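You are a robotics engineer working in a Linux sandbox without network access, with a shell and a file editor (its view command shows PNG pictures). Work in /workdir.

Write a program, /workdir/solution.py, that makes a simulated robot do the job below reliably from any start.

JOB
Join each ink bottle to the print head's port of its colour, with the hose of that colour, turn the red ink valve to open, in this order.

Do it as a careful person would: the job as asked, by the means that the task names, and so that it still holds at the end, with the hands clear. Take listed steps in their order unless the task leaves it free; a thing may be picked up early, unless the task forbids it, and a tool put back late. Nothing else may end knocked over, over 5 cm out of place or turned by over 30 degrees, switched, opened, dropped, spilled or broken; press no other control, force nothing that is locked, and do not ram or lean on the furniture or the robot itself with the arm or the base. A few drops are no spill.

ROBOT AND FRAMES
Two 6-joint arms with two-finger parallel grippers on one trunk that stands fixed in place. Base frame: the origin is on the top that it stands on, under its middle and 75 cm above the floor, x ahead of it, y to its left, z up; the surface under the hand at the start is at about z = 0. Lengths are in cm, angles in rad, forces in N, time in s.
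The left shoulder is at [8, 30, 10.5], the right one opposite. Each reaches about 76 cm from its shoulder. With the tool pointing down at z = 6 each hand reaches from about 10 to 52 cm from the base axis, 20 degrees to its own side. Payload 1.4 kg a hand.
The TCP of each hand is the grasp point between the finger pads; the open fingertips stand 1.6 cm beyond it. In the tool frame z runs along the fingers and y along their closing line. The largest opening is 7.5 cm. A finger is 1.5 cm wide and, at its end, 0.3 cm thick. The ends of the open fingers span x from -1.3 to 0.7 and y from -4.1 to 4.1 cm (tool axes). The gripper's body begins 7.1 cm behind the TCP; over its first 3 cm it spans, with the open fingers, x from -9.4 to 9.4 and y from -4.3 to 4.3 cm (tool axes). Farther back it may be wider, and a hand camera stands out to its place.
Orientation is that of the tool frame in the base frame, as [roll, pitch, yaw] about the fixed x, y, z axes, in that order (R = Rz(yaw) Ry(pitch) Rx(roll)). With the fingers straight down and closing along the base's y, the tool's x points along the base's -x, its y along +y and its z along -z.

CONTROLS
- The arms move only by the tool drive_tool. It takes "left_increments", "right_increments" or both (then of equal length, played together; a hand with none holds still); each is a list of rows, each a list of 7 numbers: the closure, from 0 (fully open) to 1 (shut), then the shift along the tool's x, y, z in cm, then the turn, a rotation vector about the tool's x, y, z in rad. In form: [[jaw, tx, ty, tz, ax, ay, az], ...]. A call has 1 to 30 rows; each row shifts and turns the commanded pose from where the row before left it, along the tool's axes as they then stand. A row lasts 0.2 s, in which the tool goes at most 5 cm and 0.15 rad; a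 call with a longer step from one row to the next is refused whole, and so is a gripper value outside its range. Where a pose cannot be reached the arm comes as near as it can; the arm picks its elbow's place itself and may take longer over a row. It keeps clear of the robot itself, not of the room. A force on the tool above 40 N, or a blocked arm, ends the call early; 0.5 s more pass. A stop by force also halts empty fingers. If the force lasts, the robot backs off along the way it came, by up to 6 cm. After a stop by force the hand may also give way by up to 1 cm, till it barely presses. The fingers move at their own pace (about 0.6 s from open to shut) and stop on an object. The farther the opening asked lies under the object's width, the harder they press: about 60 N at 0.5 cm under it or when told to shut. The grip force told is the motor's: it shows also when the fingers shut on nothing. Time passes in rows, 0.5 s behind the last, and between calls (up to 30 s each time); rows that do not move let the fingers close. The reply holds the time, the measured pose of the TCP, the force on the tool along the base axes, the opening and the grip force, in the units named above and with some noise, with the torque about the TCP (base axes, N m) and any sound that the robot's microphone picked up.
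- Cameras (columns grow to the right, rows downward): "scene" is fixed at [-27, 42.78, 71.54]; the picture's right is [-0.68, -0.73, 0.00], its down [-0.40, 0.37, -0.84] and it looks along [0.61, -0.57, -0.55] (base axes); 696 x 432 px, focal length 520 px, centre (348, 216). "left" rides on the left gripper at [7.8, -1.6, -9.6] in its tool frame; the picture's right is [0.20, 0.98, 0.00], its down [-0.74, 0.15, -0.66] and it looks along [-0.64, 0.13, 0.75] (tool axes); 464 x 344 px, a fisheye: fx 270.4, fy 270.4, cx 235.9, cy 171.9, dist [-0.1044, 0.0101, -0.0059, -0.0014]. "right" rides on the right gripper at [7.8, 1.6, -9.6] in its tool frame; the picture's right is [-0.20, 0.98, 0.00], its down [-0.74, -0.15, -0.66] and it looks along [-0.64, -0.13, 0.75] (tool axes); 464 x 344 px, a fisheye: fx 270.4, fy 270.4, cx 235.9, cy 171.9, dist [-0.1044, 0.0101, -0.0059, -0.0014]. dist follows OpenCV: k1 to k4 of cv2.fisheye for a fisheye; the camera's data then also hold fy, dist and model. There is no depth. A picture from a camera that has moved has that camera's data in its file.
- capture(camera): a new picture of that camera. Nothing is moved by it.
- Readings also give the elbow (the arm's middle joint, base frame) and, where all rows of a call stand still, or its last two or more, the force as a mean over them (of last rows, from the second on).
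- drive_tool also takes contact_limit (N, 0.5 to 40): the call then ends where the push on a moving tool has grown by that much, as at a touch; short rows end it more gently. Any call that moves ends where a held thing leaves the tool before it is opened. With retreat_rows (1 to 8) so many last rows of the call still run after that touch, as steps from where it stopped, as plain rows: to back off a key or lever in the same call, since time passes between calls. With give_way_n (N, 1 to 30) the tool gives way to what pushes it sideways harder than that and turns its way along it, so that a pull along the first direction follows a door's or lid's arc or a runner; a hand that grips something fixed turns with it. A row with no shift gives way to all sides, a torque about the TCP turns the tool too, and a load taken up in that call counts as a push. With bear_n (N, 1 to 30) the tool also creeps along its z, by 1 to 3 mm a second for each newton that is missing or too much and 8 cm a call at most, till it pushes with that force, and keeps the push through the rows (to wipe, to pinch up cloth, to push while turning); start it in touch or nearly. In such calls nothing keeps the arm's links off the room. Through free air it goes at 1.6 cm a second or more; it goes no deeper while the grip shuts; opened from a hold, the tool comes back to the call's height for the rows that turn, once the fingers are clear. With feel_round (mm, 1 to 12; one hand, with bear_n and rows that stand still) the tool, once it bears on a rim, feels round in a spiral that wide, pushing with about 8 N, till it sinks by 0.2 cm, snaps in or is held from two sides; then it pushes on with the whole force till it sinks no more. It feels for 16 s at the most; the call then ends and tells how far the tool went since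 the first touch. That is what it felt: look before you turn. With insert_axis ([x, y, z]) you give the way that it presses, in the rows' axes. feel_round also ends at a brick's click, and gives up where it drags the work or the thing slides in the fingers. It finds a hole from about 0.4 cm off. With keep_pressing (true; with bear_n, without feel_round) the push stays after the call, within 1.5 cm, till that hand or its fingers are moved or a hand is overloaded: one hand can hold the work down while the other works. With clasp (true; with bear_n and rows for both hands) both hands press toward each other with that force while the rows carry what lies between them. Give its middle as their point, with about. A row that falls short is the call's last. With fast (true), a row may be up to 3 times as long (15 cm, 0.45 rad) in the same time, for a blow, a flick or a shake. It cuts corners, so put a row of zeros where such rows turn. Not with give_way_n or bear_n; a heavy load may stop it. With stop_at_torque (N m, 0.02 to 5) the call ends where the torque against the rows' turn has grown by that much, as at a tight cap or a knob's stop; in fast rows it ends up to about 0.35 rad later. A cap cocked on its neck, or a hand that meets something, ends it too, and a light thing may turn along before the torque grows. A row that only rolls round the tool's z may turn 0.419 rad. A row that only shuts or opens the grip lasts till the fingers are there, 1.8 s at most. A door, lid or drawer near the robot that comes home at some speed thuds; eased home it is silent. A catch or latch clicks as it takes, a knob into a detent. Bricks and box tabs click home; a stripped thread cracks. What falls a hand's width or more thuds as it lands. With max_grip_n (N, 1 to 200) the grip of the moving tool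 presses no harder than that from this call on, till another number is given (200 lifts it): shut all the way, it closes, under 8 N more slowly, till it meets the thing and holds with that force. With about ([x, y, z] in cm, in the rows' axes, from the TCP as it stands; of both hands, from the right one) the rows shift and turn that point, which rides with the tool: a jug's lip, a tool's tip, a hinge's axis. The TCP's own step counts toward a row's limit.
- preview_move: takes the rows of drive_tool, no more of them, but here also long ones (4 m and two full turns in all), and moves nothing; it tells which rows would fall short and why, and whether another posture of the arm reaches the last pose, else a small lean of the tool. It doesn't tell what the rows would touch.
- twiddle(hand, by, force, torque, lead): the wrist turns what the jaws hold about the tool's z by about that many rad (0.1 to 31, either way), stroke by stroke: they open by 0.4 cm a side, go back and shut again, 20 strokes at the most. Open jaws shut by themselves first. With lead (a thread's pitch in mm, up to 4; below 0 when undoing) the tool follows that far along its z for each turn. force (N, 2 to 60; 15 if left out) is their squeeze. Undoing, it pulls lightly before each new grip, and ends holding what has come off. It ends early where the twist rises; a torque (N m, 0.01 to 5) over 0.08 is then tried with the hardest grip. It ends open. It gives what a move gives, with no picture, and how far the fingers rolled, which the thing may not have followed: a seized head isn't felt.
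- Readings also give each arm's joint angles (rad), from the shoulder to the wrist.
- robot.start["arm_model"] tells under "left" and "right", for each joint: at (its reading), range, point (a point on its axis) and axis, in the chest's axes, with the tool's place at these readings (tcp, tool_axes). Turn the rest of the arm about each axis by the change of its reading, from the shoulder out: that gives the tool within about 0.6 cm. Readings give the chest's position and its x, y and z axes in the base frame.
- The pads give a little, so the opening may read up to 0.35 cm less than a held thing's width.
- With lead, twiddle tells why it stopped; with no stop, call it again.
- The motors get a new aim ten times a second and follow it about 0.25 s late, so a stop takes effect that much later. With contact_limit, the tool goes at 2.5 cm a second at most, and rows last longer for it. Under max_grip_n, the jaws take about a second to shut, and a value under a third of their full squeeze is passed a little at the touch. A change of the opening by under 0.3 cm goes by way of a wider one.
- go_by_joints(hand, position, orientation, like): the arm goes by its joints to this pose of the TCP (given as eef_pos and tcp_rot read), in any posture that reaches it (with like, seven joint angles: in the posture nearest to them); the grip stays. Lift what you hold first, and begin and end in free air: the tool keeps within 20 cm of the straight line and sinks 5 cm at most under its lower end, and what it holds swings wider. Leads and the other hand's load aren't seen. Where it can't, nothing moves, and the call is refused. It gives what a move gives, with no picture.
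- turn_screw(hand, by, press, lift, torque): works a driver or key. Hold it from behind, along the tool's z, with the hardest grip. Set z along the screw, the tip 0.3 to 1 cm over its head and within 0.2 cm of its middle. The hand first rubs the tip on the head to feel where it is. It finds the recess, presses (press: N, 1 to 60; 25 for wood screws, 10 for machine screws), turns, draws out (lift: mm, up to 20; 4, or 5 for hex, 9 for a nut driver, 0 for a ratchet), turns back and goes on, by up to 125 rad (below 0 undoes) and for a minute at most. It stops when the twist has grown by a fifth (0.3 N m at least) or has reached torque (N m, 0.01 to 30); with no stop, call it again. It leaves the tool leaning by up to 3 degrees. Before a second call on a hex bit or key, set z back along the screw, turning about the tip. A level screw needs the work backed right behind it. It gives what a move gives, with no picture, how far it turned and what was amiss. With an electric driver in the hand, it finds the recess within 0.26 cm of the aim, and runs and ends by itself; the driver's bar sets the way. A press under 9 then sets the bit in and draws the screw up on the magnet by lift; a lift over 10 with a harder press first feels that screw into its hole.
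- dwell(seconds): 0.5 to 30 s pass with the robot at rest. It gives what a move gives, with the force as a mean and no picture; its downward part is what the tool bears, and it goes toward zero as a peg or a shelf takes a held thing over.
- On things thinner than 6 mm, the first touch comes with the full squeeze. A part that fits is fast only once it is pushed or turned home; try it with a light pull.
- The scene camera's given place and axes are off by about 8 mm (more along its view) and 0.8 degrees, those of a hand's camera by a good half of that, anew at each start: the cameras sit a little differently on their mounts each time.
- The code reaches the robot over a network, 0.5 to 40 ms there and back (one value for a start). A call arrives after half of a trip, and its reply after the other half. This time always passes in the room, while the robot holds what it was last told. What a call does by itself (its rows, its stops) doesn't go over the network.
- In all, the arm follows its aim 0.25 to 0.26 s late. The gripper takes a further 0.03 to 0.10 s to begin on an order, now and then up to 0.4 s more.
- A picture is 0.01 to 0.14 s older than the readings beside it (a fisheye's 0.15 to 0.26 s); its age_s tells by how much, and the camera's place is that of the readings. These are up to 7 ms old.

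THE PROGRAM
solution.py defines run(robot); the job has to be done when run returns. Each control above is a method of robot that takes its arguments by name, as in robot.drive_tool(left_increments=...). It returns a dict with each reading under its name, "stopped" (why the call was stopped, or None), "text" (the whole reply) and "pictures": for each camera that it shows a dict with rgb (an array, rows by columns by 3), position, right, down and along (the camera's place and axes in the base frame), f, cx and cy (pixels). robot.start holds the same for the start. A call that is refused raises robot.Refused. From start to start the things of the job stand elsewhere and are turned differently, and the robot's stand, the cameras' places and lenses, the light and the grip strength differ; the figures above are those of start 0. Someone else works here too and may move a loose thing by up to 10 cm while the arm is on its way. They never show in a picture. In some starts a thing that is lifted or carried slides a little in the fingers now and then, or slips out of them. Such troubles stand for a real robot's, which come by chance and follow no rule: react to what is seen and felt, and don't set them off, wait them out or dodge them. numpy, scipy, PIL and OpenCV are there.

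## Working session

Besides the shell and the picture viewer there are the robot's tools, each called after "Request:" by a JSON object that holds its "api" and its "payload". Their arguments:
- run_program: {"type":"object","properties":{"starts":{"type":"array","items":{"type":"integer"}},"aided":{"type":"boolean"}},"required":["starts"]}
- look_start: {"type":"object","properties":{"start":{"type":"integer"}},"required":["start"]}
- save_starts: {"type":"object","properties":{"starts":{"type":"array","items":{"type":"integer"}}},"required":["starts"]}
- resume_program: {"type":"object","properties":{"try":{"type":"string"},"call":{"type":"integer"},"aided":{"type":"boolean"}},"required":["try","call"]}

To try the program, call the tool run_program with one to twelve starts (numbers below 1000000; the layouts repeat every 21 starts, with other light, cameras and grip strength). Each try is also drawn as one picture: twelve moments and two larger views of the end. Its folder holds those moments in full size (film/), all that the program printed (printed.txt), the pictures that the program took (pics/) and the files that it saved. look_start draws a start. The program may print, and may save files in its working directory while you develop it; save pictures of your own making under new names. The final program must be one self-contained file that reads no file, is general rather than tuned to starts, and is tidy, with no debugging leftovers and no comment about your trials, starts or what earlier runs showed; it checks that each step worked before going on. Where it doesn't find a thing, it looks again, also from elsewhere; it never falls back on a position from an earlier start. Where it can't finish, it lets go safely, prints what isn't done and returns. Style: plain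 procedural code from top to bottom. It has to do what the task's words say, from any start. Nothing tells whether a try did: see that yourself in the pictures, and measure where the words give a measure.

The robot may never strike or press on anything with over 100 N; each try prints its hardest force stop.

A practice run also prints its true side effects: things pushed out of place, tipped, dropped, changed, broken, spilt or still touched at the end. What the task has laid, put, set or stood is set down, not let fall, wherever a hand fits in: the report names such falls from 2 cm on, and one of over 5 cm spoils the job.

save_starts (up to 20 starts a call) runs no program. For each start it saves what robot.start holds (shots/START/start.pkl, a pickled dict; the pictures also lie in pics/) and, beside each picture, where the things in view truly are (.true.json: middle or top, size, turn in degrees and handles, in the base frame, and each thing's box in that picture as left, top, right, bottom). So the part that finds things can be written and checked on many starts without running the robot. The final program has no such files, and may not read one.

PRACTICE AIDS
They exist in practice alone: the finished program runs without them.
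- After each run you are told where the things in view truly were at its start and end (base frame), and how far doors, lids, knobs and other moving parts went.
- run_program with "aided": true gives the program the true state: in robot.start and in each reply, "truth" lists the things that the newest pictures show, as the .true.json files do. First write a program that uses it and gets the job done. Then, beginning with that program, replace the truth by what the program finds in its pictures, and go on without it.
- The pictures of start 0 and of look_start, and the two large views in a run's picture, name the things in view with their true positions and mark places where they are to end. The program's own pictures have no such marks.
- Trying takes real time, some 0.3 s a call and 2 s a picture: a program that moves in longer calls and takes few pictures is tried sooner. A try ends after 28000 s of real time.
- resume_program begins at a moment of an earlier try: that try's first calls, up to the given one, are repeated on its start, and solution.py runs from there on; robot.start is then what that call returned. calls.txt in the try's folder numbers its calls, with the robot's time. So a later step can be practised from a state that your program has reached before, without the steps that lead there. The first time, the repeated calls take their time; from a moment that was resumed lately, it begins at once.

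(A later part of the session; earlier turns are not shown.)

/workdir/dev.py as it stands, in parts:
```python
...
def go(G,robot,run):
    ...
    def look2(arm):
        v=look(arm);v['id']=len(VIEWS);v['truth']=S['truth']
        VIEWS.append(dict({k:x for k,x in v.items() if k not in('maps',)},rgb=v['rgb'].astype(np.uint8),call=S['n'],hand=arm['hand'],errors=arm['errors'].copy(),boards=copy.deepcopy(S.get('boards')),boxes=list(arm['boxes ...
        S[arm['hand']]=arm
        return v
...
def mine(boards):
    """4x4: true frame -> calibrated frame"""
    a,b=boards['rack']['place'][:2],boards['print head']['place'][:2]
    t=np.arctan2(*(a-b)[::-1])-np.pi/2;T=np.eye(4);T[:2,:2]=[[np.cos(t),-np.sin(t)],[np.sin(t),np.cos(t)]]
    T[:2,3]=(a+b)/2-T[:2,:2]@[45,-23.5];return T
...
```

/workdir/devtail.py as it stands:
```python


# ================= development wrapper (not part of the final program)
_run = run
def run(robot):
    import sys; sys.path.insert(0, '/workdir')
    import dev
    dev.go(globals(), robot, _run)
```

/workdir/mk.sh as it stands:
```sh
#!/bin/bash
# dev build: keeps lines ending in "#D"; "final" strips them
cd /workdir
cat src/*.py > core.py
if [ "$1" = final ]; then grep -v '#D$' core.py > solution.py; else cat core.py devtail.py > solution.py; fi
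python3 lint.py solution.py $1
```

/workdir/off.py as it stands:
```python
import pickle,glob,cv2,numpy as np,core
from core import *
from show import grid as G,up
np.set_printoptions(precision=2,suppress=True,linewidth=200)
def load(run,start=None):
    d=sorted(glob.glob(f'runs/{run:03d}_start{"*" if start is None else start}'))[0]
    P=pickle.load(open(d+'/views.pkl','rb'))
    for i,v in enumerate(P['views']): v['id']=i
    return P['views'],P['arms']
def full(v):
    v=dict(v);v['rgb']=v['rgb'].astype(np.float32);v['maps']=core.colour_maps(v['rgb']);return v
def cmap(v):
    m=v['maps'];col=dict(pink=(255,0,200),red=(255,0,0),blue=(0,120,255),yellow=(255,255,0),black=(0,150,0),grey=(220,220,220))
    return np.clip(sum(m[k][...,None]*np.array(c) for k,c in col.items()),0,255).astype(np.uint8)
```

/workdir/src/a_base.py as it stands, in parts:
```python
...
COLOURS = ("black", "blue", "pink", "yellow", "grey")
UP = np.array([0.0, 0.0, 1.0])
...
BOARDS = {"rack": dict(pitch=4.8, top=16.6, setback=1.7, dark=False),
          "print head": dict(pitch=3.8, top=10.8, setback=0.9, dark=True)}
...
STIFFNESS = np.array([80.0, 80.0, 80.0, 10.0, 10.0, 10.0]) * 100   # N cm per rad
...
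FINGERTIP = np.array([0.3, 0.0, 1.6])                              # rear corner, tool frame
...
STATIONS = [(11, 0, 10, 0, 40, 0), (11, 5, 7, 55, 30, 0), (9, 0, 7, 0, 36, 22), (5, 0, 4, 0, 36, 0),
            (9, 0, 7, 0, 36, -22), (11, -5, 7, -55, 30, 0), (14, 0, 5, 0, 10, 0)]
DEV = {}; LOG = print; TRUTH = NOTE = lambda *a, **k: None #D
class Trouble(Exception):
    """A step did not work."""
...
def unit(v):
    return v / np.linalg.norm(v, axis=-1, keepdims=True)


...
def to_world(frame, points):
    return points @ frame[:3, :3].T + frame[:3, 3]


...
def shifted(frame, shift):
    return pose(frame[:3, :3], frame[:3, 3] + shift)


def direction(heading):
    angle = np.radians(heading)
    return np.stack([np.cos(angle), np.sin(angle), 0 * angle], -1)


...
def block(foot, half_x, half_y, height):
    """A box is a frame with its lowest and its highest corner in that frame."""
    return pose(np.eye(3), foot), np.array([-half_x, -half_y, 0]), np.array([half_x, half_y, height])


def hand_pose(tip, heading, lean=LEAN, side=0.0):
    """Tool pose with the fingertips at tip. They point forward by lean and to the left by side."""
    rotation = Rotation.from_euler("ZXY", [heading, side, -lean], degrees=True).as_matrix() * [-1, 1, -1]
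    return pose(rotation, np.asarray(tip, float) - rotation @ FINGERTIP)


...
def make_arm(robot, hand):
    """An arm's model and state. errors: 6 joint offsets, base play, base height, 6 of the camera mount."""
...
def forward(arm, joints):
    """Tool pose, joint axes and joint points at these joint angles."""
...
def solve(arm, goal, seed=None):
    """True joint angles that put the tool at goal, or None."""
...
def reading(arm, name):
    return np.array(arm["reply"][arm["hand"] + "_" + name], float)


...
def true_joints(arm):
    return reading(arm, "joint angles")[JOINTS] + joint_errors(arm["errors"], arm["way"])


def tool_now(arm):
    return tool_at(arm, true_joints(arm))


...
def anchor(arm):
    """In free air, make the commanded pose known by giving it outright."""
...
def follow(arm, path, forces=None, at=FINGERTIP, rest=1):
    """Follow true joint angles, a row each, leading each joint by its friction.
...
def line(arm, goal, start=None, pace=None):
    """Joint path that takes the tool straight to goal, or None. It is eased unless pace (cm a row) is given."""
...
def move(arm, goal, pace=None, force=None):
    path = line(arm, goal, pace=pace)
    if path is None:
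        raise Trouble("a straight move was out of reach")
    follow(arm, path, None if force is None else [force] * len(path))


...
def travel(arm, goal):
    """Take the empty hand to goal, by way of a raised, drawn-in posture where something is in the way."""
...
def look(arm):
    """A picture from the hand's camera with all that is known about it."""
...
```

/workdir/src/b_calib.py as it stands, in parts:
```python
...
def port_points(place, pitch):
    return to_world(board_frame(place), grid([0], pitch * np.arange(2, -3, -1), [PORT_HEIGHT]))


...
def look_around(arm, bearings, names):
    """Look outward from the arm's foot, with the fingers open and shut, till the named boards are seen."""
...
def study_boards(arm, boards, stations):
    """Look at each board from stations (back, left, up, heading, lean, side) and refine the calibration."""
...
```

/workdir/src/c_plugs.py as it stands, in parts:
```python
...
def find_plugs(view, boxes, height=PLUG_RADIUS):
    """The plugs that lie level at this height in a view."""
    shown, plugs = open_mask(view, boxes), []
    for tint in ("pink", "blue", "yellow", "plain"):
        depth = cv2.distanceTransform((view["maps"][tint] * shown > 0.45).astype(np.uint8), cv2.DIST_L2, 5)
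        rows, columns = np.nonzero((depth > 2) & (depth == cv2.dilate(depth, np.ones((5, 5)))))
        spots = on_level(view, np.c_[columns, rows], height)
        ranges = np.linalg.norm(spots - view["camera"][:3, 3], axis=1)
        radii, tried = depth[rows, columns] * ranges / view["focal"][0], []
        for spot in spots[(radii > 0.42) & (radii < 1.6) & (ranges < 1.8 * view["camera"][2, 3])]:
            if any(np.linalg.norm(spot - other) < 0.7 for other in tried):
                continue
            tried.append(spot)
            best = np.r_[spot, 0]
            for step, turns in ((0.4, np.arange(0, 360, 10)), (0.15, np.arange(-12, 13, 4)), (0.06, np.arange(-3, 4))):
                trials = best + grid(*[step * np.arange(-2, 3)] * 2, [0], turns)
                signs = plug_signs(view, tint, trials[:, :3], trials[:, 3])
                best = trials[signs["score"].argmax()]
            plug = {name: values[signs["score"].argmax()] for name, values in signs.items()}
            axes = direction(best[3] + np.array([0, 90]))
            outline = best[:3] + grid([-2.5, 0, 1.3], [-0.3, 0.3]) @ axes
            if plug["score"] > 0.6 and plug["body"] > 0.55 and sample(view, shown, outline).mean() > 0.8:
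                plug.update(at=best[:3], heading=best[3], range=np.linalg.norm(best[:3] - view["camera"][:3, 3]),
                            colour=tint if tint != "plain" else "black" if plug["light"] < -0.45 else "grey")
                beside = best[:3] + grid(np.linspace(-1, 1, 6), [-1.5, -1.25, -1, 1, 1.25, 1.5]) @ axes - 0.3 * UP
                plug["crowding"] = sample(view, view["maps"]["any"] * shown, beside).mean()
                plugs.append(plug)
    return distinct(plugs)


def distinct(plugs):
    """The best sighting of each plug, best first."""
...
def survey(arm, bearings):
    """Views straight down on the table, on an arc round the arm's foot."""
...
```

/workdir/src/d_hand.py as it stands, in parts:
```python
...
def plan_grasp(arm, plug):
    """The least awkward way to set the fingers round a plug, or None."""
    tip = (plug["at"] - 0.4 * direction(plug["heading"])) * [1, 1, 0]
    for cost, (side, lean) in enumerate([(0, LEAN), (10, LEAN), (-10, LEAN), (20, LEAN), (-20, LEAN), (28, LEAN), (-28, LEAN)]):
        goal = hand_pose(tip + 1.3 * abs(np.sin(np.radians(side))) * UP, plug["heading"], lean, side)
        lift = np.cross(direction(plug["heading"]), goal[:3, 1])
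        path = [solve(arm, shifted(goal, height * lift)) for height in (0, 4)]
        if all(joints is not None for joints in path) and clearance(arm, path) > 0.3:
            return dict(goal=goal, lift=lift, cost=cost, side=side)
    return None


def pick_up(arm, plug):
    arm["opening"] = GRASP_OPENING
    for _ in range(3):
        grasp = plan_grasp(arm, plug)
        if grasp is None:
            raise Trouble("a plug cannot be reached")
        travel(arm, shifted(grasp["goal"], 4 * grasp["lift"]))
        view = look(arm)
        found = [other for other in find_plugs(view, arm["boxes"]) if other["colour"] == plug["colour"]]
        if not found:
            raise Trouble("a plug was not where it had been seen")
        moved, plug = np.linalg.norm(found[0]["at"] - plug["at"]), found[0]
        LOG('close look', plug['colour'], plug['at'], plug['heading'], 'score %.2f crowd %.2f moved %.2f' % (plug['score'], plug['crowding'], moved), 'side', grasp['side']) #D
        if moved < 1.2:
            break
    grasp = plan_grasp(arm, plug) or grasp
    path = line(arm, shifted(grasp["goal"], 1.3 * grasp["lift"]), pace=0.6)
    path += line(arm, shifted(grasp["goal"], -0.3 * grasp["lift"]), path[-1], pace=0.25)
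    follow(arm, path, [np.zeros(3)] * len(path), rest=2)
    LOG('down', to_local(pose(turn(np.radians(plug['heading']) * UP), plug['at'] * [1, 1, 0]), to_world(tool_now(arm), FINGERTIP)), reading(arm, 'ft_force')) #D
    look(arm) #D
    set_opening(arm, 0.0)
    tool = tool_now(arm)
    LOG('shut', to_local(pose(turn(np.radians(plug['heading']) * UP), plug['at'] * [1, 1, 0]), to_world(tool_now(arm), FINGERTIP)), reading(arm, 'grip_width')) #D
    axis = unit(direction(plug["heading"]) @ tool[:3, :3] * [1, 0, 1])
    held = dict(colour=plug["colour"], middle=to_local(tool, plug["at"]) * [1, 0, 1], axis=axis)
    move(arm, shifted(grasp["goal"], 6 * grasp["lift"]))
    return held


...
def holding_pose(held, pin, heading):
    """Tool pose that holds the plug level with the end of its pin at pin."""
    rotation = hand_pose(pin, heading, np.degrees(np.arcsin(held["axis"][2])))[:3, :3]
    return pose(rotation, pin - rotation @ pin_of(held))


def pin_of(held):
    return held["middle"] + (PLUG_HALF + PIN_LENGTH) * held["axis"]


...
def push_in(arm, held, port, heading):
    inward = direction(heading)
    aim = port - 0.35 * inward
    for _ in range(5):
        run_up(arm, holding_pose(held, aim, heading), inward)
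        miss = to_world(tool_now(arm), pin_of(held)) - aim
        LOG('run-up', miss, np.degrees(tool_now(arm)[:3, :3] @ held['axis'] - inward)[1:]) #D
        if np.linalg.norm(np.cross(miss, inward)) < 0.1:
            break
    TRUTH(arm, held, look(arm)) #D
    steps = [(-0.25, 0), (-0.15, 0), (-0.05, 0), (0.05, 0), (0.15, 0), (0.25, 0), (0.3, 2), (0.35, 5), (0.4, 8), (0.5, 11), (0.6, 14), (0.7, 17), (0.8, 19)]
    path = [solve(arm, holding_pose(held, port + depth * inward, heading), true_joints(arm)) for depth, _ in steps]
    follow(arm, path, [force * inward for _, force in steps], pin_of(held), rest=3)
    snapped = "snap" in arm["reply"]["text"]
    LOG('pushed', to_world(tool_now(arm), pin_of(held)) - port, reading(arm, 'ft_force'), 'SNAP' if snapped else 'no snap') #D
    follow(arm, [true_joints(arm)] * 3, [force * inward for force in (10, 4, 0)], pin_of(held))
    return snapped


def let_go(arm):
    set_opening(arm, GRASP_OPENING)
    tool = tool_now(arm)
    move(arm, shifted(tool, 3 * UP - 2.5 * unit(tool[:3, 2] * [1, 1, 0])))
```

View /workdir/v/a.png

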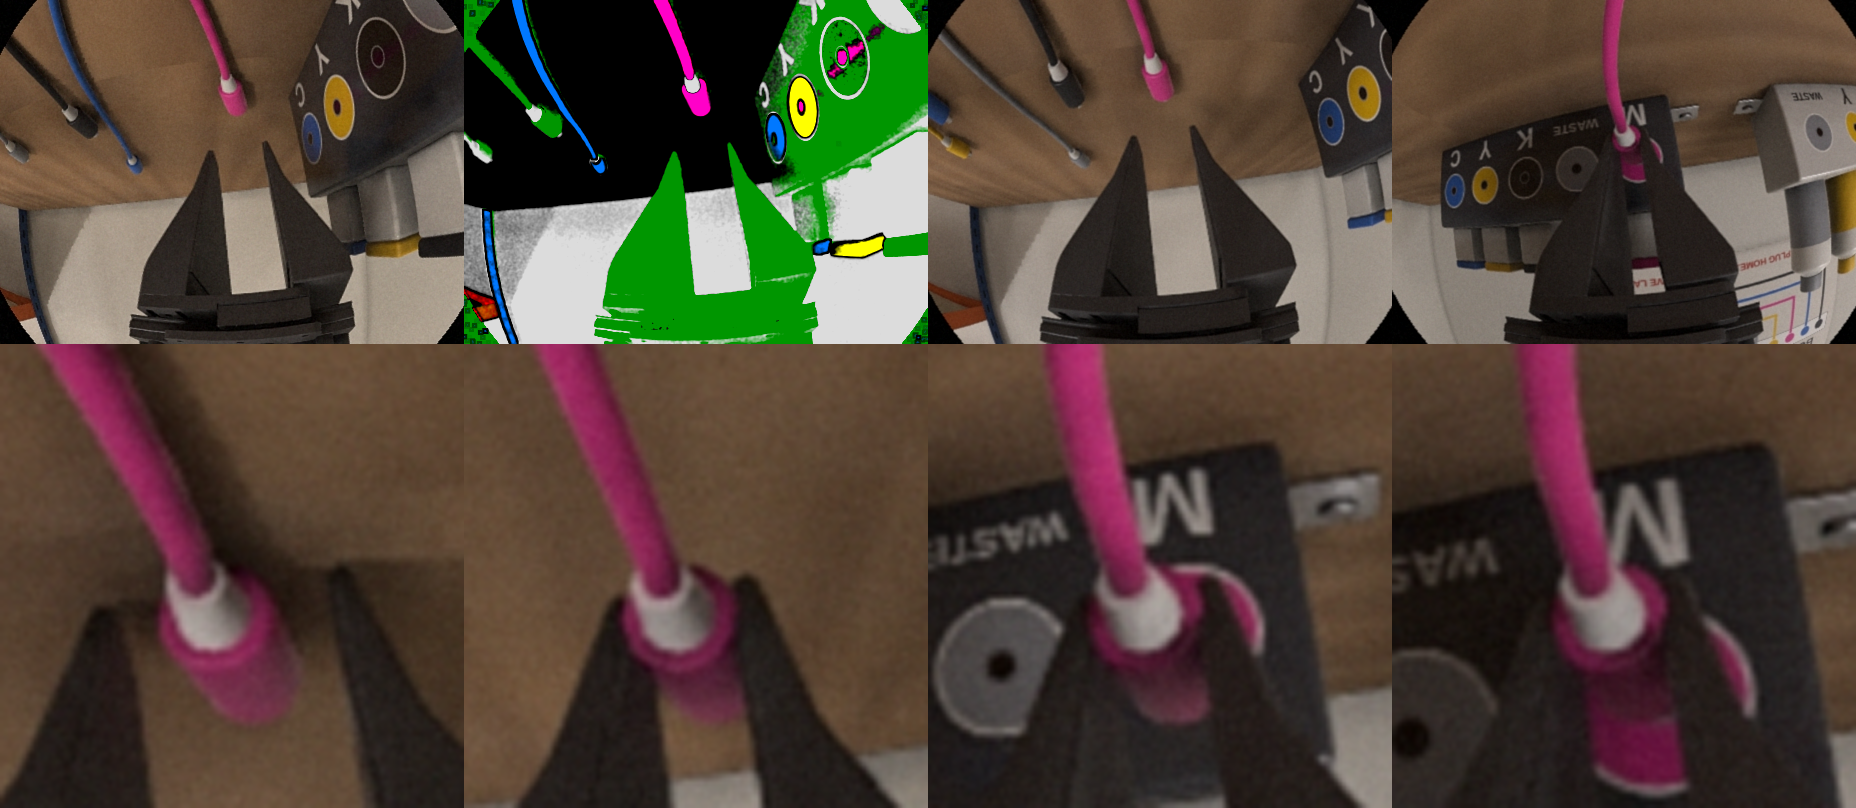

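```bash
cd /workdir && python3 - <<'EOF'
s=open('src/c_plugs.py').read()
s=s.replace('(ranges < 1.8 * view["camera"][2, 3])','(ranges < 10 + 1.3 * view["camera"][2, 3])')
open('src/c_plugs.py','w').write(s)
s=open('src/d_hand.py').read()
s=s.replace('''        travel(arm, shifted(grasp["goal"], 4 * grasp["lift"]))
''','''        travel(arm, grasp["above"])
''')
s=s.replace('''        path = [solve(arm, shifted(goal, height * lift)) for height in (0, 4)]
''','''        above = hand_pose(tip + 5 * lift + direction(plug["heading"]), plug["heading"], lean - 10, side)
        path = [solve(arm, goal), solve(arm, above)]
''').replace('dict(goal=goal, lift','dict(goal=goal, above=above, lift').replace('plug["at"] - 0.4 *','plug["at"] - 0.3 *')
s=s.replace('''    path = line(arm, shifted(grasp["goal"], 1.3 * grasp["lift"]), pace=0.6)
    path += line(arm, shifted(grasp["goal"], -0.3 * grasp["lift"]), path[-1], pace=0.25)''','''    path = line(arm, shifted(grasp["goal"], 2.5 * grasp["lift"]), pace=0.9)
    path += line(arm, shifted(grasp["goal"], 1.0 * grasp["lift"]), path[-1], pace=0.55)
    path += line(arm, shifted(grasp["goal"], -0.3 * grasp["lift"]), path[-1], pace=0.27)''')
s=s.replace('(0.7, 17), (0.8, 19)]','(0.7, 17), (0.8, 18), (0.8, 18), (0.8, 18), (0.8, 12), (0.8, 6), (0.8, 2)]').replace('pin_of(held), rest=3)','pin_of(held))')
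s=s.replace('''    follow(arm, [true_joints(arm)] * 3, [force * inward for force in (10, 4, 0)], pin_of(held))
''','''    TRUTH(arm, held, look(arm)) #D
''')
s+='''def lay_down(arm):
    tool = tool_now(arm)
    move(arm, shifted(tool, -4 * unit(tool[:3, 2] * [1, 1, 0])))
    tool = tool_now(arm)
    move(arm, shifted(tool, (0.4 - to_world(tool, FINGERTIP)[2]) * UP), pace=0.6)
    let_go(arm)


'''
open('src/d_hand.py','w').write(s)
s=open('dev.py').read()
s=s.replace("boxes=list(arm['boxes'])))","boxes=list(arm['boxes']),state=copy.deepcopy({k:arm[k] for k in('aim','lead','way','opening')})))")
s+='''def restore(G,robot,path,i):
    v=pickle.load(open('/workdir/runs/%s/views.pkl'%path,'rb'))['views'][i]
    arm=G['make_arm'](robot,v['hand']);arm.update(v['state'],errors=v['errors'],boxes=v['boxes']);S['boards']=v['boards']
    return arm,v
'''
open('dev.py','w').write(s)
EOF
cat > src/z_run.py <<'EOF'
def run(robot):
    arm = make_arm(robot, "right")
    anchor(arm)
    boards = DEV['boards'] = look_around(arm, [-35, -10, 15, 40], BOARDS)
    study_boards(arm, boards, STATIONS)
    import dev; arm['boxes'].append(block(to_world(dev.mine(boards), np.array([43, 10.5, 0])), 3.3, 3.6, 6.3))
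    for name, bearings in (("print head", [-20, -45, -70]), ("rack", [65, 40, 15])):
        board = boards[name]
        todo = list(COLOURS)
        for _ in range(7):
          if not todo: break
          try:
            plugs = distinct([p for v in survey(arm, bearings) for p in find_plugs(v, arm['boxes'])])
            plugs = [p for p in plugs if (p['at'][1] > -25) == (name == 'rack') and p['at'][0] > 4]
            plugs = [next(p for p in plugs if p['colour'] == c) for c in todo if any(p['colour'] == c for p in plugs)]
            LOG('seen', [(p['colour'], p['at'][:2].round().tolist(), int(p['heading']), round(float(p['crowding']), 2), (plan_grasp(arm, p) or {}).get('side')) for p in plugs])
            plugs = [p for p in plugs if plan_grasp(arm, p)]
            if not plugs: break
            plug = min(plugs, key=lambda p: np.linalg.norm(p['at'][:2] - board['place'][:2]) + 50 * p['crowding'])
            held = pick_up(arm, plug)
            TRUTH(arm, held, look(arm))
            port = port_points(board['place'], board['pitch'])[board['colours'].index(plug['colour'])]
            heading = board['place'][2]
            for _ in range(2):
                if reading(arm, 'grip_width') < 0.9: raise Trouble('lost')
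                move(arm, holding_pose(held, port - 5 * direction(heading) + 2.5 * UP, heading))
                TRUTH(arm, held, look(arm))
                if reading(arm, 'grip_width') < 0.9: raise Trouble('lost')
                if push_in(arm, held, port, heading):
                    todo.remove(plug['colour'])
                    let_go(arm)
                    look(arm)
                    break
                move(arm, shifted(tool_now(arm), -2 * direction(heading)))
            else:
                lay_down(arm)
          except Trouble as trouble:
            LOG('TROUBLE', trouble)
            let_go(arm)
            anchor(arm)
EOF
./mk.sh; cat > t1.py <<'EOF'
from off import *
V,A=load(16,1);arm=A['right'];held=V[29]['held']
for y in (-46,-31,-18,1):
    q=solve(arm,holding_pose(held,np.array([45,y,4.]),0));T,ax,p=forward(arm,q);J=np.cross(ax,to_world(T,pin_of(held))-p)
    print(y,np.degrees(J@[18,0,0]/STIFFNESS),(J.T@(J/STIFFNESS[:,None])).round(3).tolist())
EOF
python3 t1.py
```

```text
-46 [  2.06  -0.73  -3.69 -20.82  -6.97  -0.01] [[0.591, -0.084, 0.439], [-0.084, 0.663, -0.156], [0.439, -0.156, 0.536]]
-31 [  0.13  -0.84  -4.24 -23.45  -0.48  -0.01] [[0.658, -0.008, 0.507], [-0.008, 0.57, -0.012], [0.507, -0.012, 0.547]]
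-18 [ -1.55  -0.77  -3.91 -21.85   5.41  -0.01] [[0.614, 0.079, 0.464], [0.079, 0.629, 0.128], [0.464, 0.128, 0.538]]
1 [ -4.    -0.57  -2.62 -16.55  11.22  -0.01] [[0.55, 0.019, 0.345], [0.019, 0.763, 0.199], [0.345, 0.199, 0.571]]
```

Request:
{"api": "run_program", "payload": {"starts": [1,4,2,5], "aided": true}}

```text
start 1: the program ran to its end; ended at 444 s after 255 calls; force stops 0; side effects: none; picture: runs/017_start1/film.png
truly, at the start (base frame, cm): yellow ink hose middle [16.8, -21.8, 0.3]; yellow hose plug middle [16.1, 5.9, 0.6], turned -179.0 degrees; yellow hose plug middle [17.8, -49.4, 0.6], turned 2.0 degrees; grey ink hose middle [25.8, -30.4, 0.3]; grey hose plug middle [24.4, -2.7, 0.6], turned -178.0 degrees; grey hose plug middle [27.3, -58.0, 0.6], turned 4.0 degrees; blue ink hose middle [20.8, -15.3, 0.3]; blue hose plug middle [20.7, 12.3, 0.6], turned 180.0 degrees; blue hose plug middle [21.0, -43.0, 0.6], turned 1.0 degrees; black ink hose middle [31.1, -18.1, 0.3]; black hose plug middle [31.3, 9.5, 0.6], turned 1.0 degrees; black hose plug middle [30.4, -45.7, 0.6], turned -180.0 degrees; pink ink hose middle [31.6, -19.1, 0.4]; pink hose plug middle [27.2, 8.2, 0.6], turned 11.0 degrees; pink hose plug middle [35.3, -46.5, 0.6], turned -172.0 degrees; red ink valve middle [42.7, 10.5, 4.6], turned to 0.0 degrees (shut 0.0, open 90.0)
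truly, at the end (base frame, cm): yellow ink hose middle [30.9, -28.3, 2.0]; yellow hose plug middle [43.7, -13.3, 4.0], turned -75.0 degrees; yellow hose plug middle [43.7, -42.3, 4.0], turned 94.0 degrees; grey ink hose middle [30.1, -28.6, 1.6]; grey hose plug middle [43.7, -18.1, 4.0], turned -88.0 degrees; grey hose plug middle [43.7, -34.7, 4.0], turned 95.0 degrees; blue ink hose middle [34.7, -25.0, 2.4]; blue hose plug middle [43.7, -3.7, 4.0], turned -87.0 degrees; blue hose plug middle [43.7, -46.1, 4.0], turned 93.0 degrees; black ink hose middle [32.5, -18.2, 0.9]; black hose plug middle [31.6, 8.9, 0.7], turned -1.0 degrees; black hose plug middle [43.7, -38.5, 4.0], turned 117.0 degrees; pink ink hose middle [30.2, -20.9, 1.6]; pink hose plug middle [43.7, -8.5, 4.0], turned -85.0 degrees; red ink valve middle [42.7, 10.5, 4.6], turned to 0.0 degrees (shut 0.0, open 90.0); long divider middle [32.0, 30.9, 2.8], turned 0.0 degrees
truly, parts that move: red ink valve turns from 0 (shut) to 90 (open) degrees: 0 at the start, 0 to 0 on the way, 0 at the end

start 4: the program ran to its end; ended at 881 s after 481 calls; force stops 0; side effects: none; picture: runs/017_start4/film.png
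truly, at the start (base frame, cm): yellow ink hose middle [21.4, -16.2, 0.3]; yellow hose plug middle [22.8, 10.7, 0.6], turned -167.0 degrees; yellow hose plug middle [17.4, -43.3, 0.6], turned -1.0 degrees; grey ink hose middle [23.3, -21.8, 0.4]; grey hose plug middle [17.4, 4.7, 0.6], turned -157.0 degrees; grey hose plug middle [22.3, -49.1, 0.6], turned -8.0 degrees; blue ink hose middle [36.1, -30.5, 0.3]; blue hose plug middle [39.7, -3.2, 0.6], turned 178.0 degrees; blue hose plug middle [31.9, -57.8, 0.6], turned -6.0 degrees; black ink hose middle [29.6, -19.6, 0.3]; black hose plug middle [27.9, 8.1, 0.7], turned 161.0 degrees; black hose plug middle [31.3, -47.2, 0.7], turned 9.0 degrees; pink ink hose middle [36.3, -19.9, 0.4]; pink hose plug middle [36.3, 7.5, 0.6], turned -8.0 degrees; pink hose plug middle [41.2, -47.0, 0.6], turned -168.0 degrees; red ink valve middle [42.7, 10.5, 4.6], turned to 0.0 degrees (shut 0.0, open 90.0)
truly, at the end (base frame, cm): yellow ink hose middle [19.9, -16.3, 0.3]; yellow hose plug middle [23.0, 11.1, 0.7], turned 176.0 degrees; grey ink hose middle [26.0, -16.2, 1.2]; grey hose plug middle [14.4, 8.4, 0.7], turned -167.0 degrees; grey hose plug middle [43.7, -34.7, 4.0], turned 88.0 degrees; blue ink hose middle [35.2, -24.7, 1.3]; blue hose plug middle [43.7, -3.7, 4.0], turned -82.0 degrees; blue hose plug middle [43.7, -46.1, 4.0], turned 94.0 degrees; black ink hose middle [34.7, -18.4, 1.9]; black hose plug middle [43.7, 1.1, 4.0], turned 88.0 degrees; black hose plug middle [43.4, -38.4, 3.9], turned -102.0 degrees; pink ink hose middle [27.2, -20.3, 0.9]; pink hose plug middle [37.0, -9.0, 1.2], turned 113.0 degrees; pink hose plug middle [43.7, -30.9, 3.9], turned -122.0 degrees; red ink valve middle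 [42.7, 10.5, 4.6], turned to 0.0 degrees (shut 0.0, open 90.0); long divider middle [32.0, 30.9, 2.8], turned 0.0 degrees
truly, parts that move: red ink valve turns from 0 (shut) to 90 (open) degrees: 0 at the start, 0 to 0 on the way, 0 at the end

start 2: the program ran to its end; ended at 800 s after 451 calls; force stops 0; side effects: none; picture: runs/017_start2/film.png
truly, at the start (base frame, cm): yellow ink hose middle [22.8, -32.9, 0.4]; yellow hose plug middle [19.8, -5.4, 0.6], turned -177.0 degrees; yellow hose plug middle [27.6, -60.1, 0.6], turned 9.0 degrees; grey ink hose middle [26.1, -13.5, 0.3]; grey hose plug middle [30.3, 13.8, 0.6], turned 174.0 degrees; grey hose plug middle [22.1, -40.9, 0.6], turned -6.0 degrees; blue ink hose middle [17.4, -16.3, 0.3]; blue hose plug middle [19.4, 11.3, 0.6], turned 175.0 degrees; blue hose plug middle [15.6, -43.9, 0.6], turned -3.0 degrees; black ink hose middle [29.9, -21.2, 0.4]; black hose plug middle [27.2, 6.2, 0.7], turned -7.0 degrees; black hose plug middle [31.1, -48.8, 0.6], turned -177.0 degrees; pink ink hose middle [28.9, -17.0, 0.4]; pink hose plug middle [23.8, 10.1, 0.6], turned -179.0 degrees; pink hose plug middle [35.5, -43.9, 0.6], turned 13.0 degrees; red ink valve middle [42.7, 10.5, 4.6], turned to 0.0 degrees (shut 0.0, open 90.0)
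truly, at the end (base frame, cm): yellow ink hose middle [28.2, -28.1, 1.3]; yellow hose plug middle [37.0, -11.3, 0.8], turned -103.0 degrees; yellow hose plug middle [43.7, -42.3, 4.0], turned -94.0 degrees; grey ink hose middle [30.0, -24.8, 1.6]; grey hose plug middle [43.7, -18.1, 4.0], turned 83.0 degrees; grey hose plug middle [43.7, -34.7, 4.0], turned 91.0 degrees; blue ink hose middle [22.1, -29.0, 0.3]; blue hose plug middle [18.6, -2.6, 0.6], turned 3.0 degrees; blue hose plug middle [37.2, -47.4, 0.7], turned -102.0 degrees; black ink hose middle [33.7, -18.7, 2.0]; black hose plug middle [43.7, 1.1, 4.0], turned -81.0 degrees; black hose plug middle [43.6, -38.5, 3.9], turned 115.0 degrees; pink ink hose middle [30.2, -20.4, 1.7]; pink hose plug middle [43.7, -8.5, 4.0], turned 94.0 degrees; pink hose plug middle [43.6, -30.9, 3.9], turned 97.0 degrees; red ink valve middle [42.7, 10.5, 4.6], turned to 0.0 degrees (shut 0.0, open 90.0)
truly, parts that move: red ink valve turns from 0 (shut) to 90 (open) degrees: 0 at the start, 0 to 0 on the way, 0 at the end

start 5: the program ran to its end; ended at 621 s after 352 calls; force stops 0; side effects: none; picture: runs/017_start5/film.png
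truly, at the start (base frame, cm): yellow ink hose middle [23.0, -29.9, 0.3]; yellow hose plug middle [20.5, -2.3, 0.6], turned -175.0 degrees; yellow hose plug middle [25.8, -57.4, 0.6], turned 6.0 degrees; grey ink hose middle [16.0, -12.6, 0.3]; grey hose plug middle [15.1, 15.1, 0.6], turned -178.0 degrees; grey hose plug middle [17.2, -40.2, 0.6], turned 3.0 degrees; blue ink hose middle [23.2, -15.9, 0.3]; blue hose plug middle [20.8, 11.7, 0.6], turned -175.0 degrees; blue hose plug middle [25.8, -43.4, 0.6], turned 6.0 degrees; black ink hose middle [37.7, -29.4, 0.3]; black hose plug middle [40.3, -2.0, 0.6], turned -7.0 degrees; black hose plug middle [31.9, -56.3, 0.6], turned 165.0 degrees; pink ink hose middle [34.5, -18.8, 0.4]; pink hose plug middle [29.8, 8.3, 0.6], turned 4.0 degrees; pink hose plug middle [43.0, -45.0, 0.7], turned -157.0 degrees; red ink valve middle [42.7, 10.5, 4.6], turned to 0.0 degrees (shut 0.0, open 90.0)
truly, at the end (base frame, cm): yellow ink hose middle [28.3, -28.6, 1.2]; yellow hose plug middle [37.9, -12.8, 0.7], turned -150.0 degrees; yellow hose plug middle [43.7, -42.3, 4.0], turned 95.0 degrees; grey ink hose middle [29.7, -27.2, 1.9]; grey hose plug middle [43.7, -18.1, 4.0], turned -86.0 degrees; grey hose plug middle [43.7, -34.7, 4.0], turned 97.0 degrees; blue ink hose middle [27.3, -28.9, 0.9]; blue hose plug middle [24.5, -2.9, 0.7], turned -14.0 degrees; blue hose plug middle [43.7, -46.1, 4.0], turned 100.0 degrees; black ink hose middle [33.6, -18.8, 1.6]; black hose plug middle [43.7, 1.1, 4.0], turned -82.0 degrees; black hose plug middle [43.7, -38.5, 4.0], turned -98.0 degrees; pink ink hose middle [32.4, -20.4, 2.2]; pink hose plug middle [43.6, -8.6, 4.0], turned -86.0 degrees; pink hose plug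 middle [43.7, -30.9, 4.0], turned -91.0 degrees; red ink valve middle [42.7, 10.5, 4.6], turned to 0.0 degrees (shut 0.0, open 90.0)
truly, parts that move: red ink valve turns from 0 (shut) to 90 (open) degrees: 0 at the start, 0 to 0 on the way, 0 at the end
```

```bash
cd /workdir; tail -n +4 runs/017_start1/dev.txt | cut -c1-190 | head -70; grep -c SNAP runs/017*/dev.txt; grep -h "TROUBLE\|reply\|no snap\|real" runs/017*/dev.txt | cut -c1-200
```

```text
[c51 v24 77s] seen [('black', [30.0, -46.0], 269, 0.0, 0), ('blue', [21.0, -43.0], 269, 0.02, 0), ('pink', [35.0, -46.0], 279, 0.0, 0), ('yellow', [17.0, -49.0], 271, 0.0, 0), ('grey', [27.0
[c53 v25 82s] close look pink [ 34.96 -46.54   0.65] 278.0 score 1.00 crowd 0.00 moved 0.12 side 0
[c54 v25 86s] down [-0.37 -0.09  0.06] [-0.6 -0.1  3.8]
[c56 v26 88s] shut [-0.31 -0.18  0.02] 1.12
[c58 v27 89s]   truth-mine [-0.09  0.1   0.02] tilt 90 mine -0.7 dh -1.9
[c60 v28 94s]   truth-mine [-0.18 -0.01  0.01] tilt 92 mine 0.3 dh -22.0
[c61 v28 97s] run-up [-0.03 -0.   -0.03] [-0.09 -0.36]
[c62 v29 97s]   truth-mine [-0.22  0.01  0.02] tilt 91 mine -0.4 dh -9.9
[c63 v29 102s] pushed [1.15 0.01 0.02] [-0.5  0.1 -4.5] SNAP
[c64 v30 102s]   truth-mine [-0.14 -0.01 -0.08] tilt 92 mine 1.0 dh -28.8
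[c73 v34 115s] seen [('black', [30.0, -46.0], 271, 0.0, 0), ('blue', [21.0, -43.0], 269, 0.01, 0), ('yellow', [17.0, -49.0], 270, 0.0, 0), ('grey', [27.0, -58.0], 273, 0.0, 0)]
[c75 v35 120s] close look black [ 30.32 -45.63   0.65] 271.0 score 1.00 crowd 0.00 moved 0.09 side 0
[c76 v35 124s] down [-0.4   0.05  0.07] [-1.   1.2  5.9]
[c78 v36 125s] shut [-0.33 -0.1   0.06] 1.12
[c80 v37 126s]   truth-mine [-0.06 -0.06 -0.02] tilt 89 mine -0.7 dh -49.2
[c82 v38 131s]   truth-mine [ 0.05 -0.   -0.01] tilt 90 mine -0.2 dh 17.0
[c83 v38 135s] run-up [ 0.04 -0.13  0.14] [-0.14  0.13]
[c84 v38 138s] run-up [0.09 0.03 0.05] [0.04 0.03]
[c85 v39 138s]   truth-mine [ 0.06 -0.01  0.05] tilt 90 mine 0.0 dh 15.9
[c86 v39 143s] pushed [0.98 0.01 0.  ] [-2.5  1.  -3.5] SNAP
[c87 v40 143s]   truth-mine [ 0.02 -0.    0.02] tilt 91 mine 0.5 dh 33.0
[c96 v44 157s] seen [('blue', [21.0, -43.0], 269, 0.02, 0), ('yellow', [17.0, -49.0], 271, 0.0, 0), ('grey', [27.0, -58.0], 273, 0.0, 0)]
[c98 v45 161s] close look blue [ 20.61 -43.14   0.65] 270.0 score 1.00 crowd 0.00 moved 0.09 side 0
[c99 v45 165s] down [-0.31  0.11  0.16] [-0.8  1.2  7.7]
[c101 v46 166s] shut [-0.26 -0.04  0.16] 1.16
[c103 v47 168s]   truth-mine [-0.08  0.14 -0.08] tilt 89 mine -0.8 dh -4.0
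[c105 v48 173s]   truth-mine [-0.28 -0.02  0.1 ] tilt 91 mine 0.0 dh 3.1
[c106 v48 176s] run-up [0.04 0.03 0.1 ] [0.16 0.11]
[c107 v48 180s] run-up [ 0.18 -0.05  0.12] [0.03 0.25]
[c108 v48 183s] run-up [-0.14 -0.01  0.  ] [ 0.13 -0.14]
[c109 v49 183s]   truth-mine [-0.21  0.02  0.09] tilt 90 mine -0.1 dh 0.9
[c110 v49 188s] pushed [1.22 0.01 0.03] [-2.7  1.4 -1.9] SNAP
[c111 v50 188s]   truth-mine [-0.22  0.01  0.03] tilt 91 mine 1.3 dh 4.9
[c120 v54 201s] seen [('yellow', [17.0, -49.0], 272, 0.0, 0), ('grey', [27.0, -58.0], 274, 0.0, 0)]
[c122 v55 206s] close look grey [ 26.98 -58.1    0.65] 272.0 score 1.00 crowd 0.00 moved 0.09 side 0
[c123 v55 209s] down [-0.39  0.05  0.11] [-0.7  1.8  6.4]
[c125 v56 210s] shut [-0.34 -0.08  0.09] 1.16
[c127 v57 212s]   truth-mine [-0.07  0.08 -0.01] tilt 90 mine -0.9 dh -1.8
[c129 v58 217s]   truth-mine [-0.02 -0.09  0.1 ] tilt 91 mine 0.2 dh 6.0
[c130 v58 221s] run-up [ 0.22 -0.05  0.15] [-0.02  0.17]
[c131 v58 224s] run-up [-0.04 -0.09  0.02] [-0.03  0.14]
[c132 v59 224s]   truth-mine [-0.11 -0.    0.08] tilt 91 mine 0.1 dh 5.0
[c133 v59 229s] pushed [ 1.1   0.   -0.04] [-2.2  0.  -3.8] SNAP
[c134 v60 229s]   truth-mine [-0.1   0.01  0.05] tilt 91 mine 0.3 dh 5.1
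[c143 v64 242s] seen [('yellow', [17.0, -49.0], 271, 0.0, 0)]
[c145 v65 246s] close look yellow [ 17.36 -49.62   0.65] 272.0 score 1.00 crowd 0.00 moved 0.18 side 0
[c146 v65 250s] down [-0.39 -0.09  0.17] [-1.1  4.1  8.9]
[c148 v66 251s] shut [-0.27 -0.13  0.21] 1.16
[c150 v67 253s]   truth-mine [-0.06  0.15  0.02] tilt 90 mine -0.7 dh -0.8
[c152 v68 258s]   truth-mine [-0.28  0.03  0.16] tilt 91 mine -0.2 dh 2.1
[c153 v68 261s] run-up [-0.01  0.1   0.01] [ 0.03 -0.26]
[c154 v69 261s]   truth-mine [-0.24  0.01  0.18] tilt 90 mine -0.3 dh 2.0
[c155 v69 266s] pushed [ 1.31  0.01 -0.07] [-3.6  1.4 -2. ] SNAP
[c156 v70 266s]   truth-mine [-0.31  0.02  0.12] tilt 91 mine 1.1 dh 5.7
[c165 v74 279s] seen [('blue', [20.0, -2.0], 93, 0.02, 0), ('pink', [26.0, 14.0], 105, 0.04, 0), ('yellow', [16.0, 0.0], 100, 0.0, 0), ('grey', [24.0, 0.0], 104, 0.0, 0)]
[c167 v75 286s] close look grey [23.57  0.17  0.65] 105.0 score 0.95 crowd 0.00 moved 0.03 side 0
[c168 v75 289s] down [-0.3  -0.06  0.19] [-0.1 -2.1  5.3]
[c170 v76 290s] shut [-0.26  0.09  0.18] 1.16
[c172 v77 292s]   truth-mine [-0.13 -0.04 -0.08] tilt 89 mine -0.9 dh -5.1
[c174 v78 298s]   truth-mine [-0.06 -0.01  0.11] tilt 91 mine 0.1 dh 6.2
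[c175 v78 301s] run-up [-0.01  0.03  0.  ] [ 0.2  -0.26]
[c176 v79 301s]   truth-mine [ 0.   -0.04  0.09] tilt 90 mine -0.3 dh 3.1
[c177 v79 306s] pushed [ 1.12 -0.02 -0.05] [-2.8 -0.4 -2.4] SNAP
[c178 v80 306s]   truth-mine [-0.07 -0.01  0.07] tilt 90 mine 0.6 dh 2.3
[c187 v84 318s] seen [('blue', [20.0, -3.0], 92, 0.04, 0), ('pink', [26.0, 14.0], 104, 0.04, 0), ('yellow', [16.0, -1.0], 99, 0.0, 0)]
[c189 v85 325s] close look blue [20.19 -3.13  0.65] 91.0 score 0.99 crowd 0.02 moved 0.10 side 0
[c190 v85 328s] down [-0.32 -0.13  0.14] [-0.1 -2.   8.4]
[c192 v86 330s] shut [-0.16  0.05  0.14] 1.16
[c194 v87 331s]   truth-mine [-0.03  0.04 -0.02] tilt 90 mine -0.6 dh -1.2
[c196 v88 336s]   truth-mine [ 0.07 -0.08  0.03] tilt 91 mine -0.2 dh 4.1
runs/017_start1/dev.txt:9
runs/017_start2/dev.txt:7
runs/017_start4/dev.txt:6
runs/017_start5/dev.txt:8
[c255 v114 444s] real 738 cpu 12
[c114 v49 197s] pushed [ 0.62  0.13 -0.4 ] [-3.6 -0.4 -0.9] no snap
[c121 v52 208s] pushed [ 0.62 -0.02 -0.19] [-4.3  0.  -1.4] no snap
[c169 v71 293s] pushed [0.83 0.01 0.13] [-4.5  1.3 -0.1] no snap
[c178 v74 311s] pushed [ 0.81 -0.13  0.42] [-2.2  1.1  0.1] no snap
[c228 v93 403s] pushed [ 1.16 -0.11  0.28] [-3.2  0.9 -0.3] no snap
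[c236 v96 417s] pushed [ 1.2  -0.16  0.62] [-3.3 -0.3 -0.3] no snap
[c262 v105 466s] pushed [0.61 0.   0.14] [-3.9 -0.1  0.2] no snap
[c270 v108 481s] pushed [ 0.67 -0.03 -0.09] [-4.5  0.1  0.3] no snap
[c316 v127 556s] pushed [0.54 0.19 0.2 ] [-3.7 -1.3 -1. ] no snap
[c326 v130 577s] pushed [ 0.59  0.06 -0.09] [-4.5 -1.9  0.5] no snap
[c375 v149 662s] pushed [ 0.38 -0.08 -0.5 ] [-5.4 -3.2 -1.4] no snap
[c384 v152 680s] pushed [ 0.35 -0.04 -0.01] [-5.1 -1.8  0.1] no snap
[c434 v171 767s] pushed [0.81 0.02 0.07] [-5.  -1.6 -2.7] no snap
[c445 v174 791s] pushed [0.84 0.28 0.34] [-4.2  0.1 -0.2] no snap
[c451 v175 799s] real 1237 cpu 20
[c138 v59 245s] pushed [ 0.5  -0.05 -0.38] [-4.   0.1 -0.6] no snap
[c145 v62 257s] pushed [ 0.52 -0.08 -0.34] [-3.8  0.4 -1.8] no snap
[c173 v71 311s] pushed [ 0.22 -0.26 -0.4 ] [-6.4  0.  -0.8] no snap
[c184 v74 335s] pushed [ 0.07 -0.34 -0.48] [-6.3  0.2 -1.6] no snap
[c212 v83 389s] pushed [ 0.33 -0.1  -0.3 ] [-6.   0.5 -0.6] no snap
[c223 v86 413s] pushed [ 0.3  -0.26 -0.48] [-4.1 -0.9 -1.2] no snap
[c315 v125 574s] pushed [0.92 0.06 0.2 ] [-3.2 -0.1 -0.4] no snap
[c323 v128 588s] pushed [ 1.   -0.07  0.28] [-3.9 -0.1  0.3] no snap
[c351 v137 639s] pushed [ 0.65 -0.35 -0.07] [-4.9 -1.6  0.3] no snap
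[c362 v140 663s] pushed [ 0.68 -0.16 -0.1 ] [-4.  -0.3 -0.8] no snap
[c390 v149 713s] pushed [0.93 0.1  0.35] [-5.1 -0.3  0.6] no snap
[c401 v152 737s] pushed [0.91 0.18 0.37] [-4.9  0.  -0.5] no snap
[c429 v161 787s] pushed [ 1.1  -0.05  0.49] [-1.6  1.1  0.3] no snap
[c436 v164 798s] pushed [1.11 0.09 0.46] [-4.1 -1.5  0.2] no snap
[c464 v173 848s] pushed [0.99 0.01 0.2 ] [-3.5 -1.1 -0.7] no snap
[c475 v176 872s] pushed [ 0.91 -0.11  0.2 ] [-2.6 -0.1  0.5] no snap
[c481 v177 880s] real 1487 cpu 21
[c234 v99 418s] pushed [ 0.48  0.06 -0.11] [-4.9  0.3 -1.3] no snap
[c241 v102 429s] pushed [ 0.57  0.02 -0.31] [-2.9 -1.1 -2.5] no snap
[c289 v121 510s] pushed [ 0.86  0.03 -0.2 ] [-3.7 -1.  -1.8] no snap
[c296 v124 522s] pushed [ 0.85 -0.   -0.15] [-3.6  0.  -2.3] no snap
[c324 v133 572s] pushed [ 0.08  0.6  -0.38] [-4.1  1.8  0.5] no snap
[c335 v136 596s] pushed [ 0.14  0.42 -0.49] [-6.3  0.6 -1.1] no snap
[c349 v141 618s] TROUBLE a plug was not where it had been seen
[c352 v141 621s] real 995 cpu 17
```

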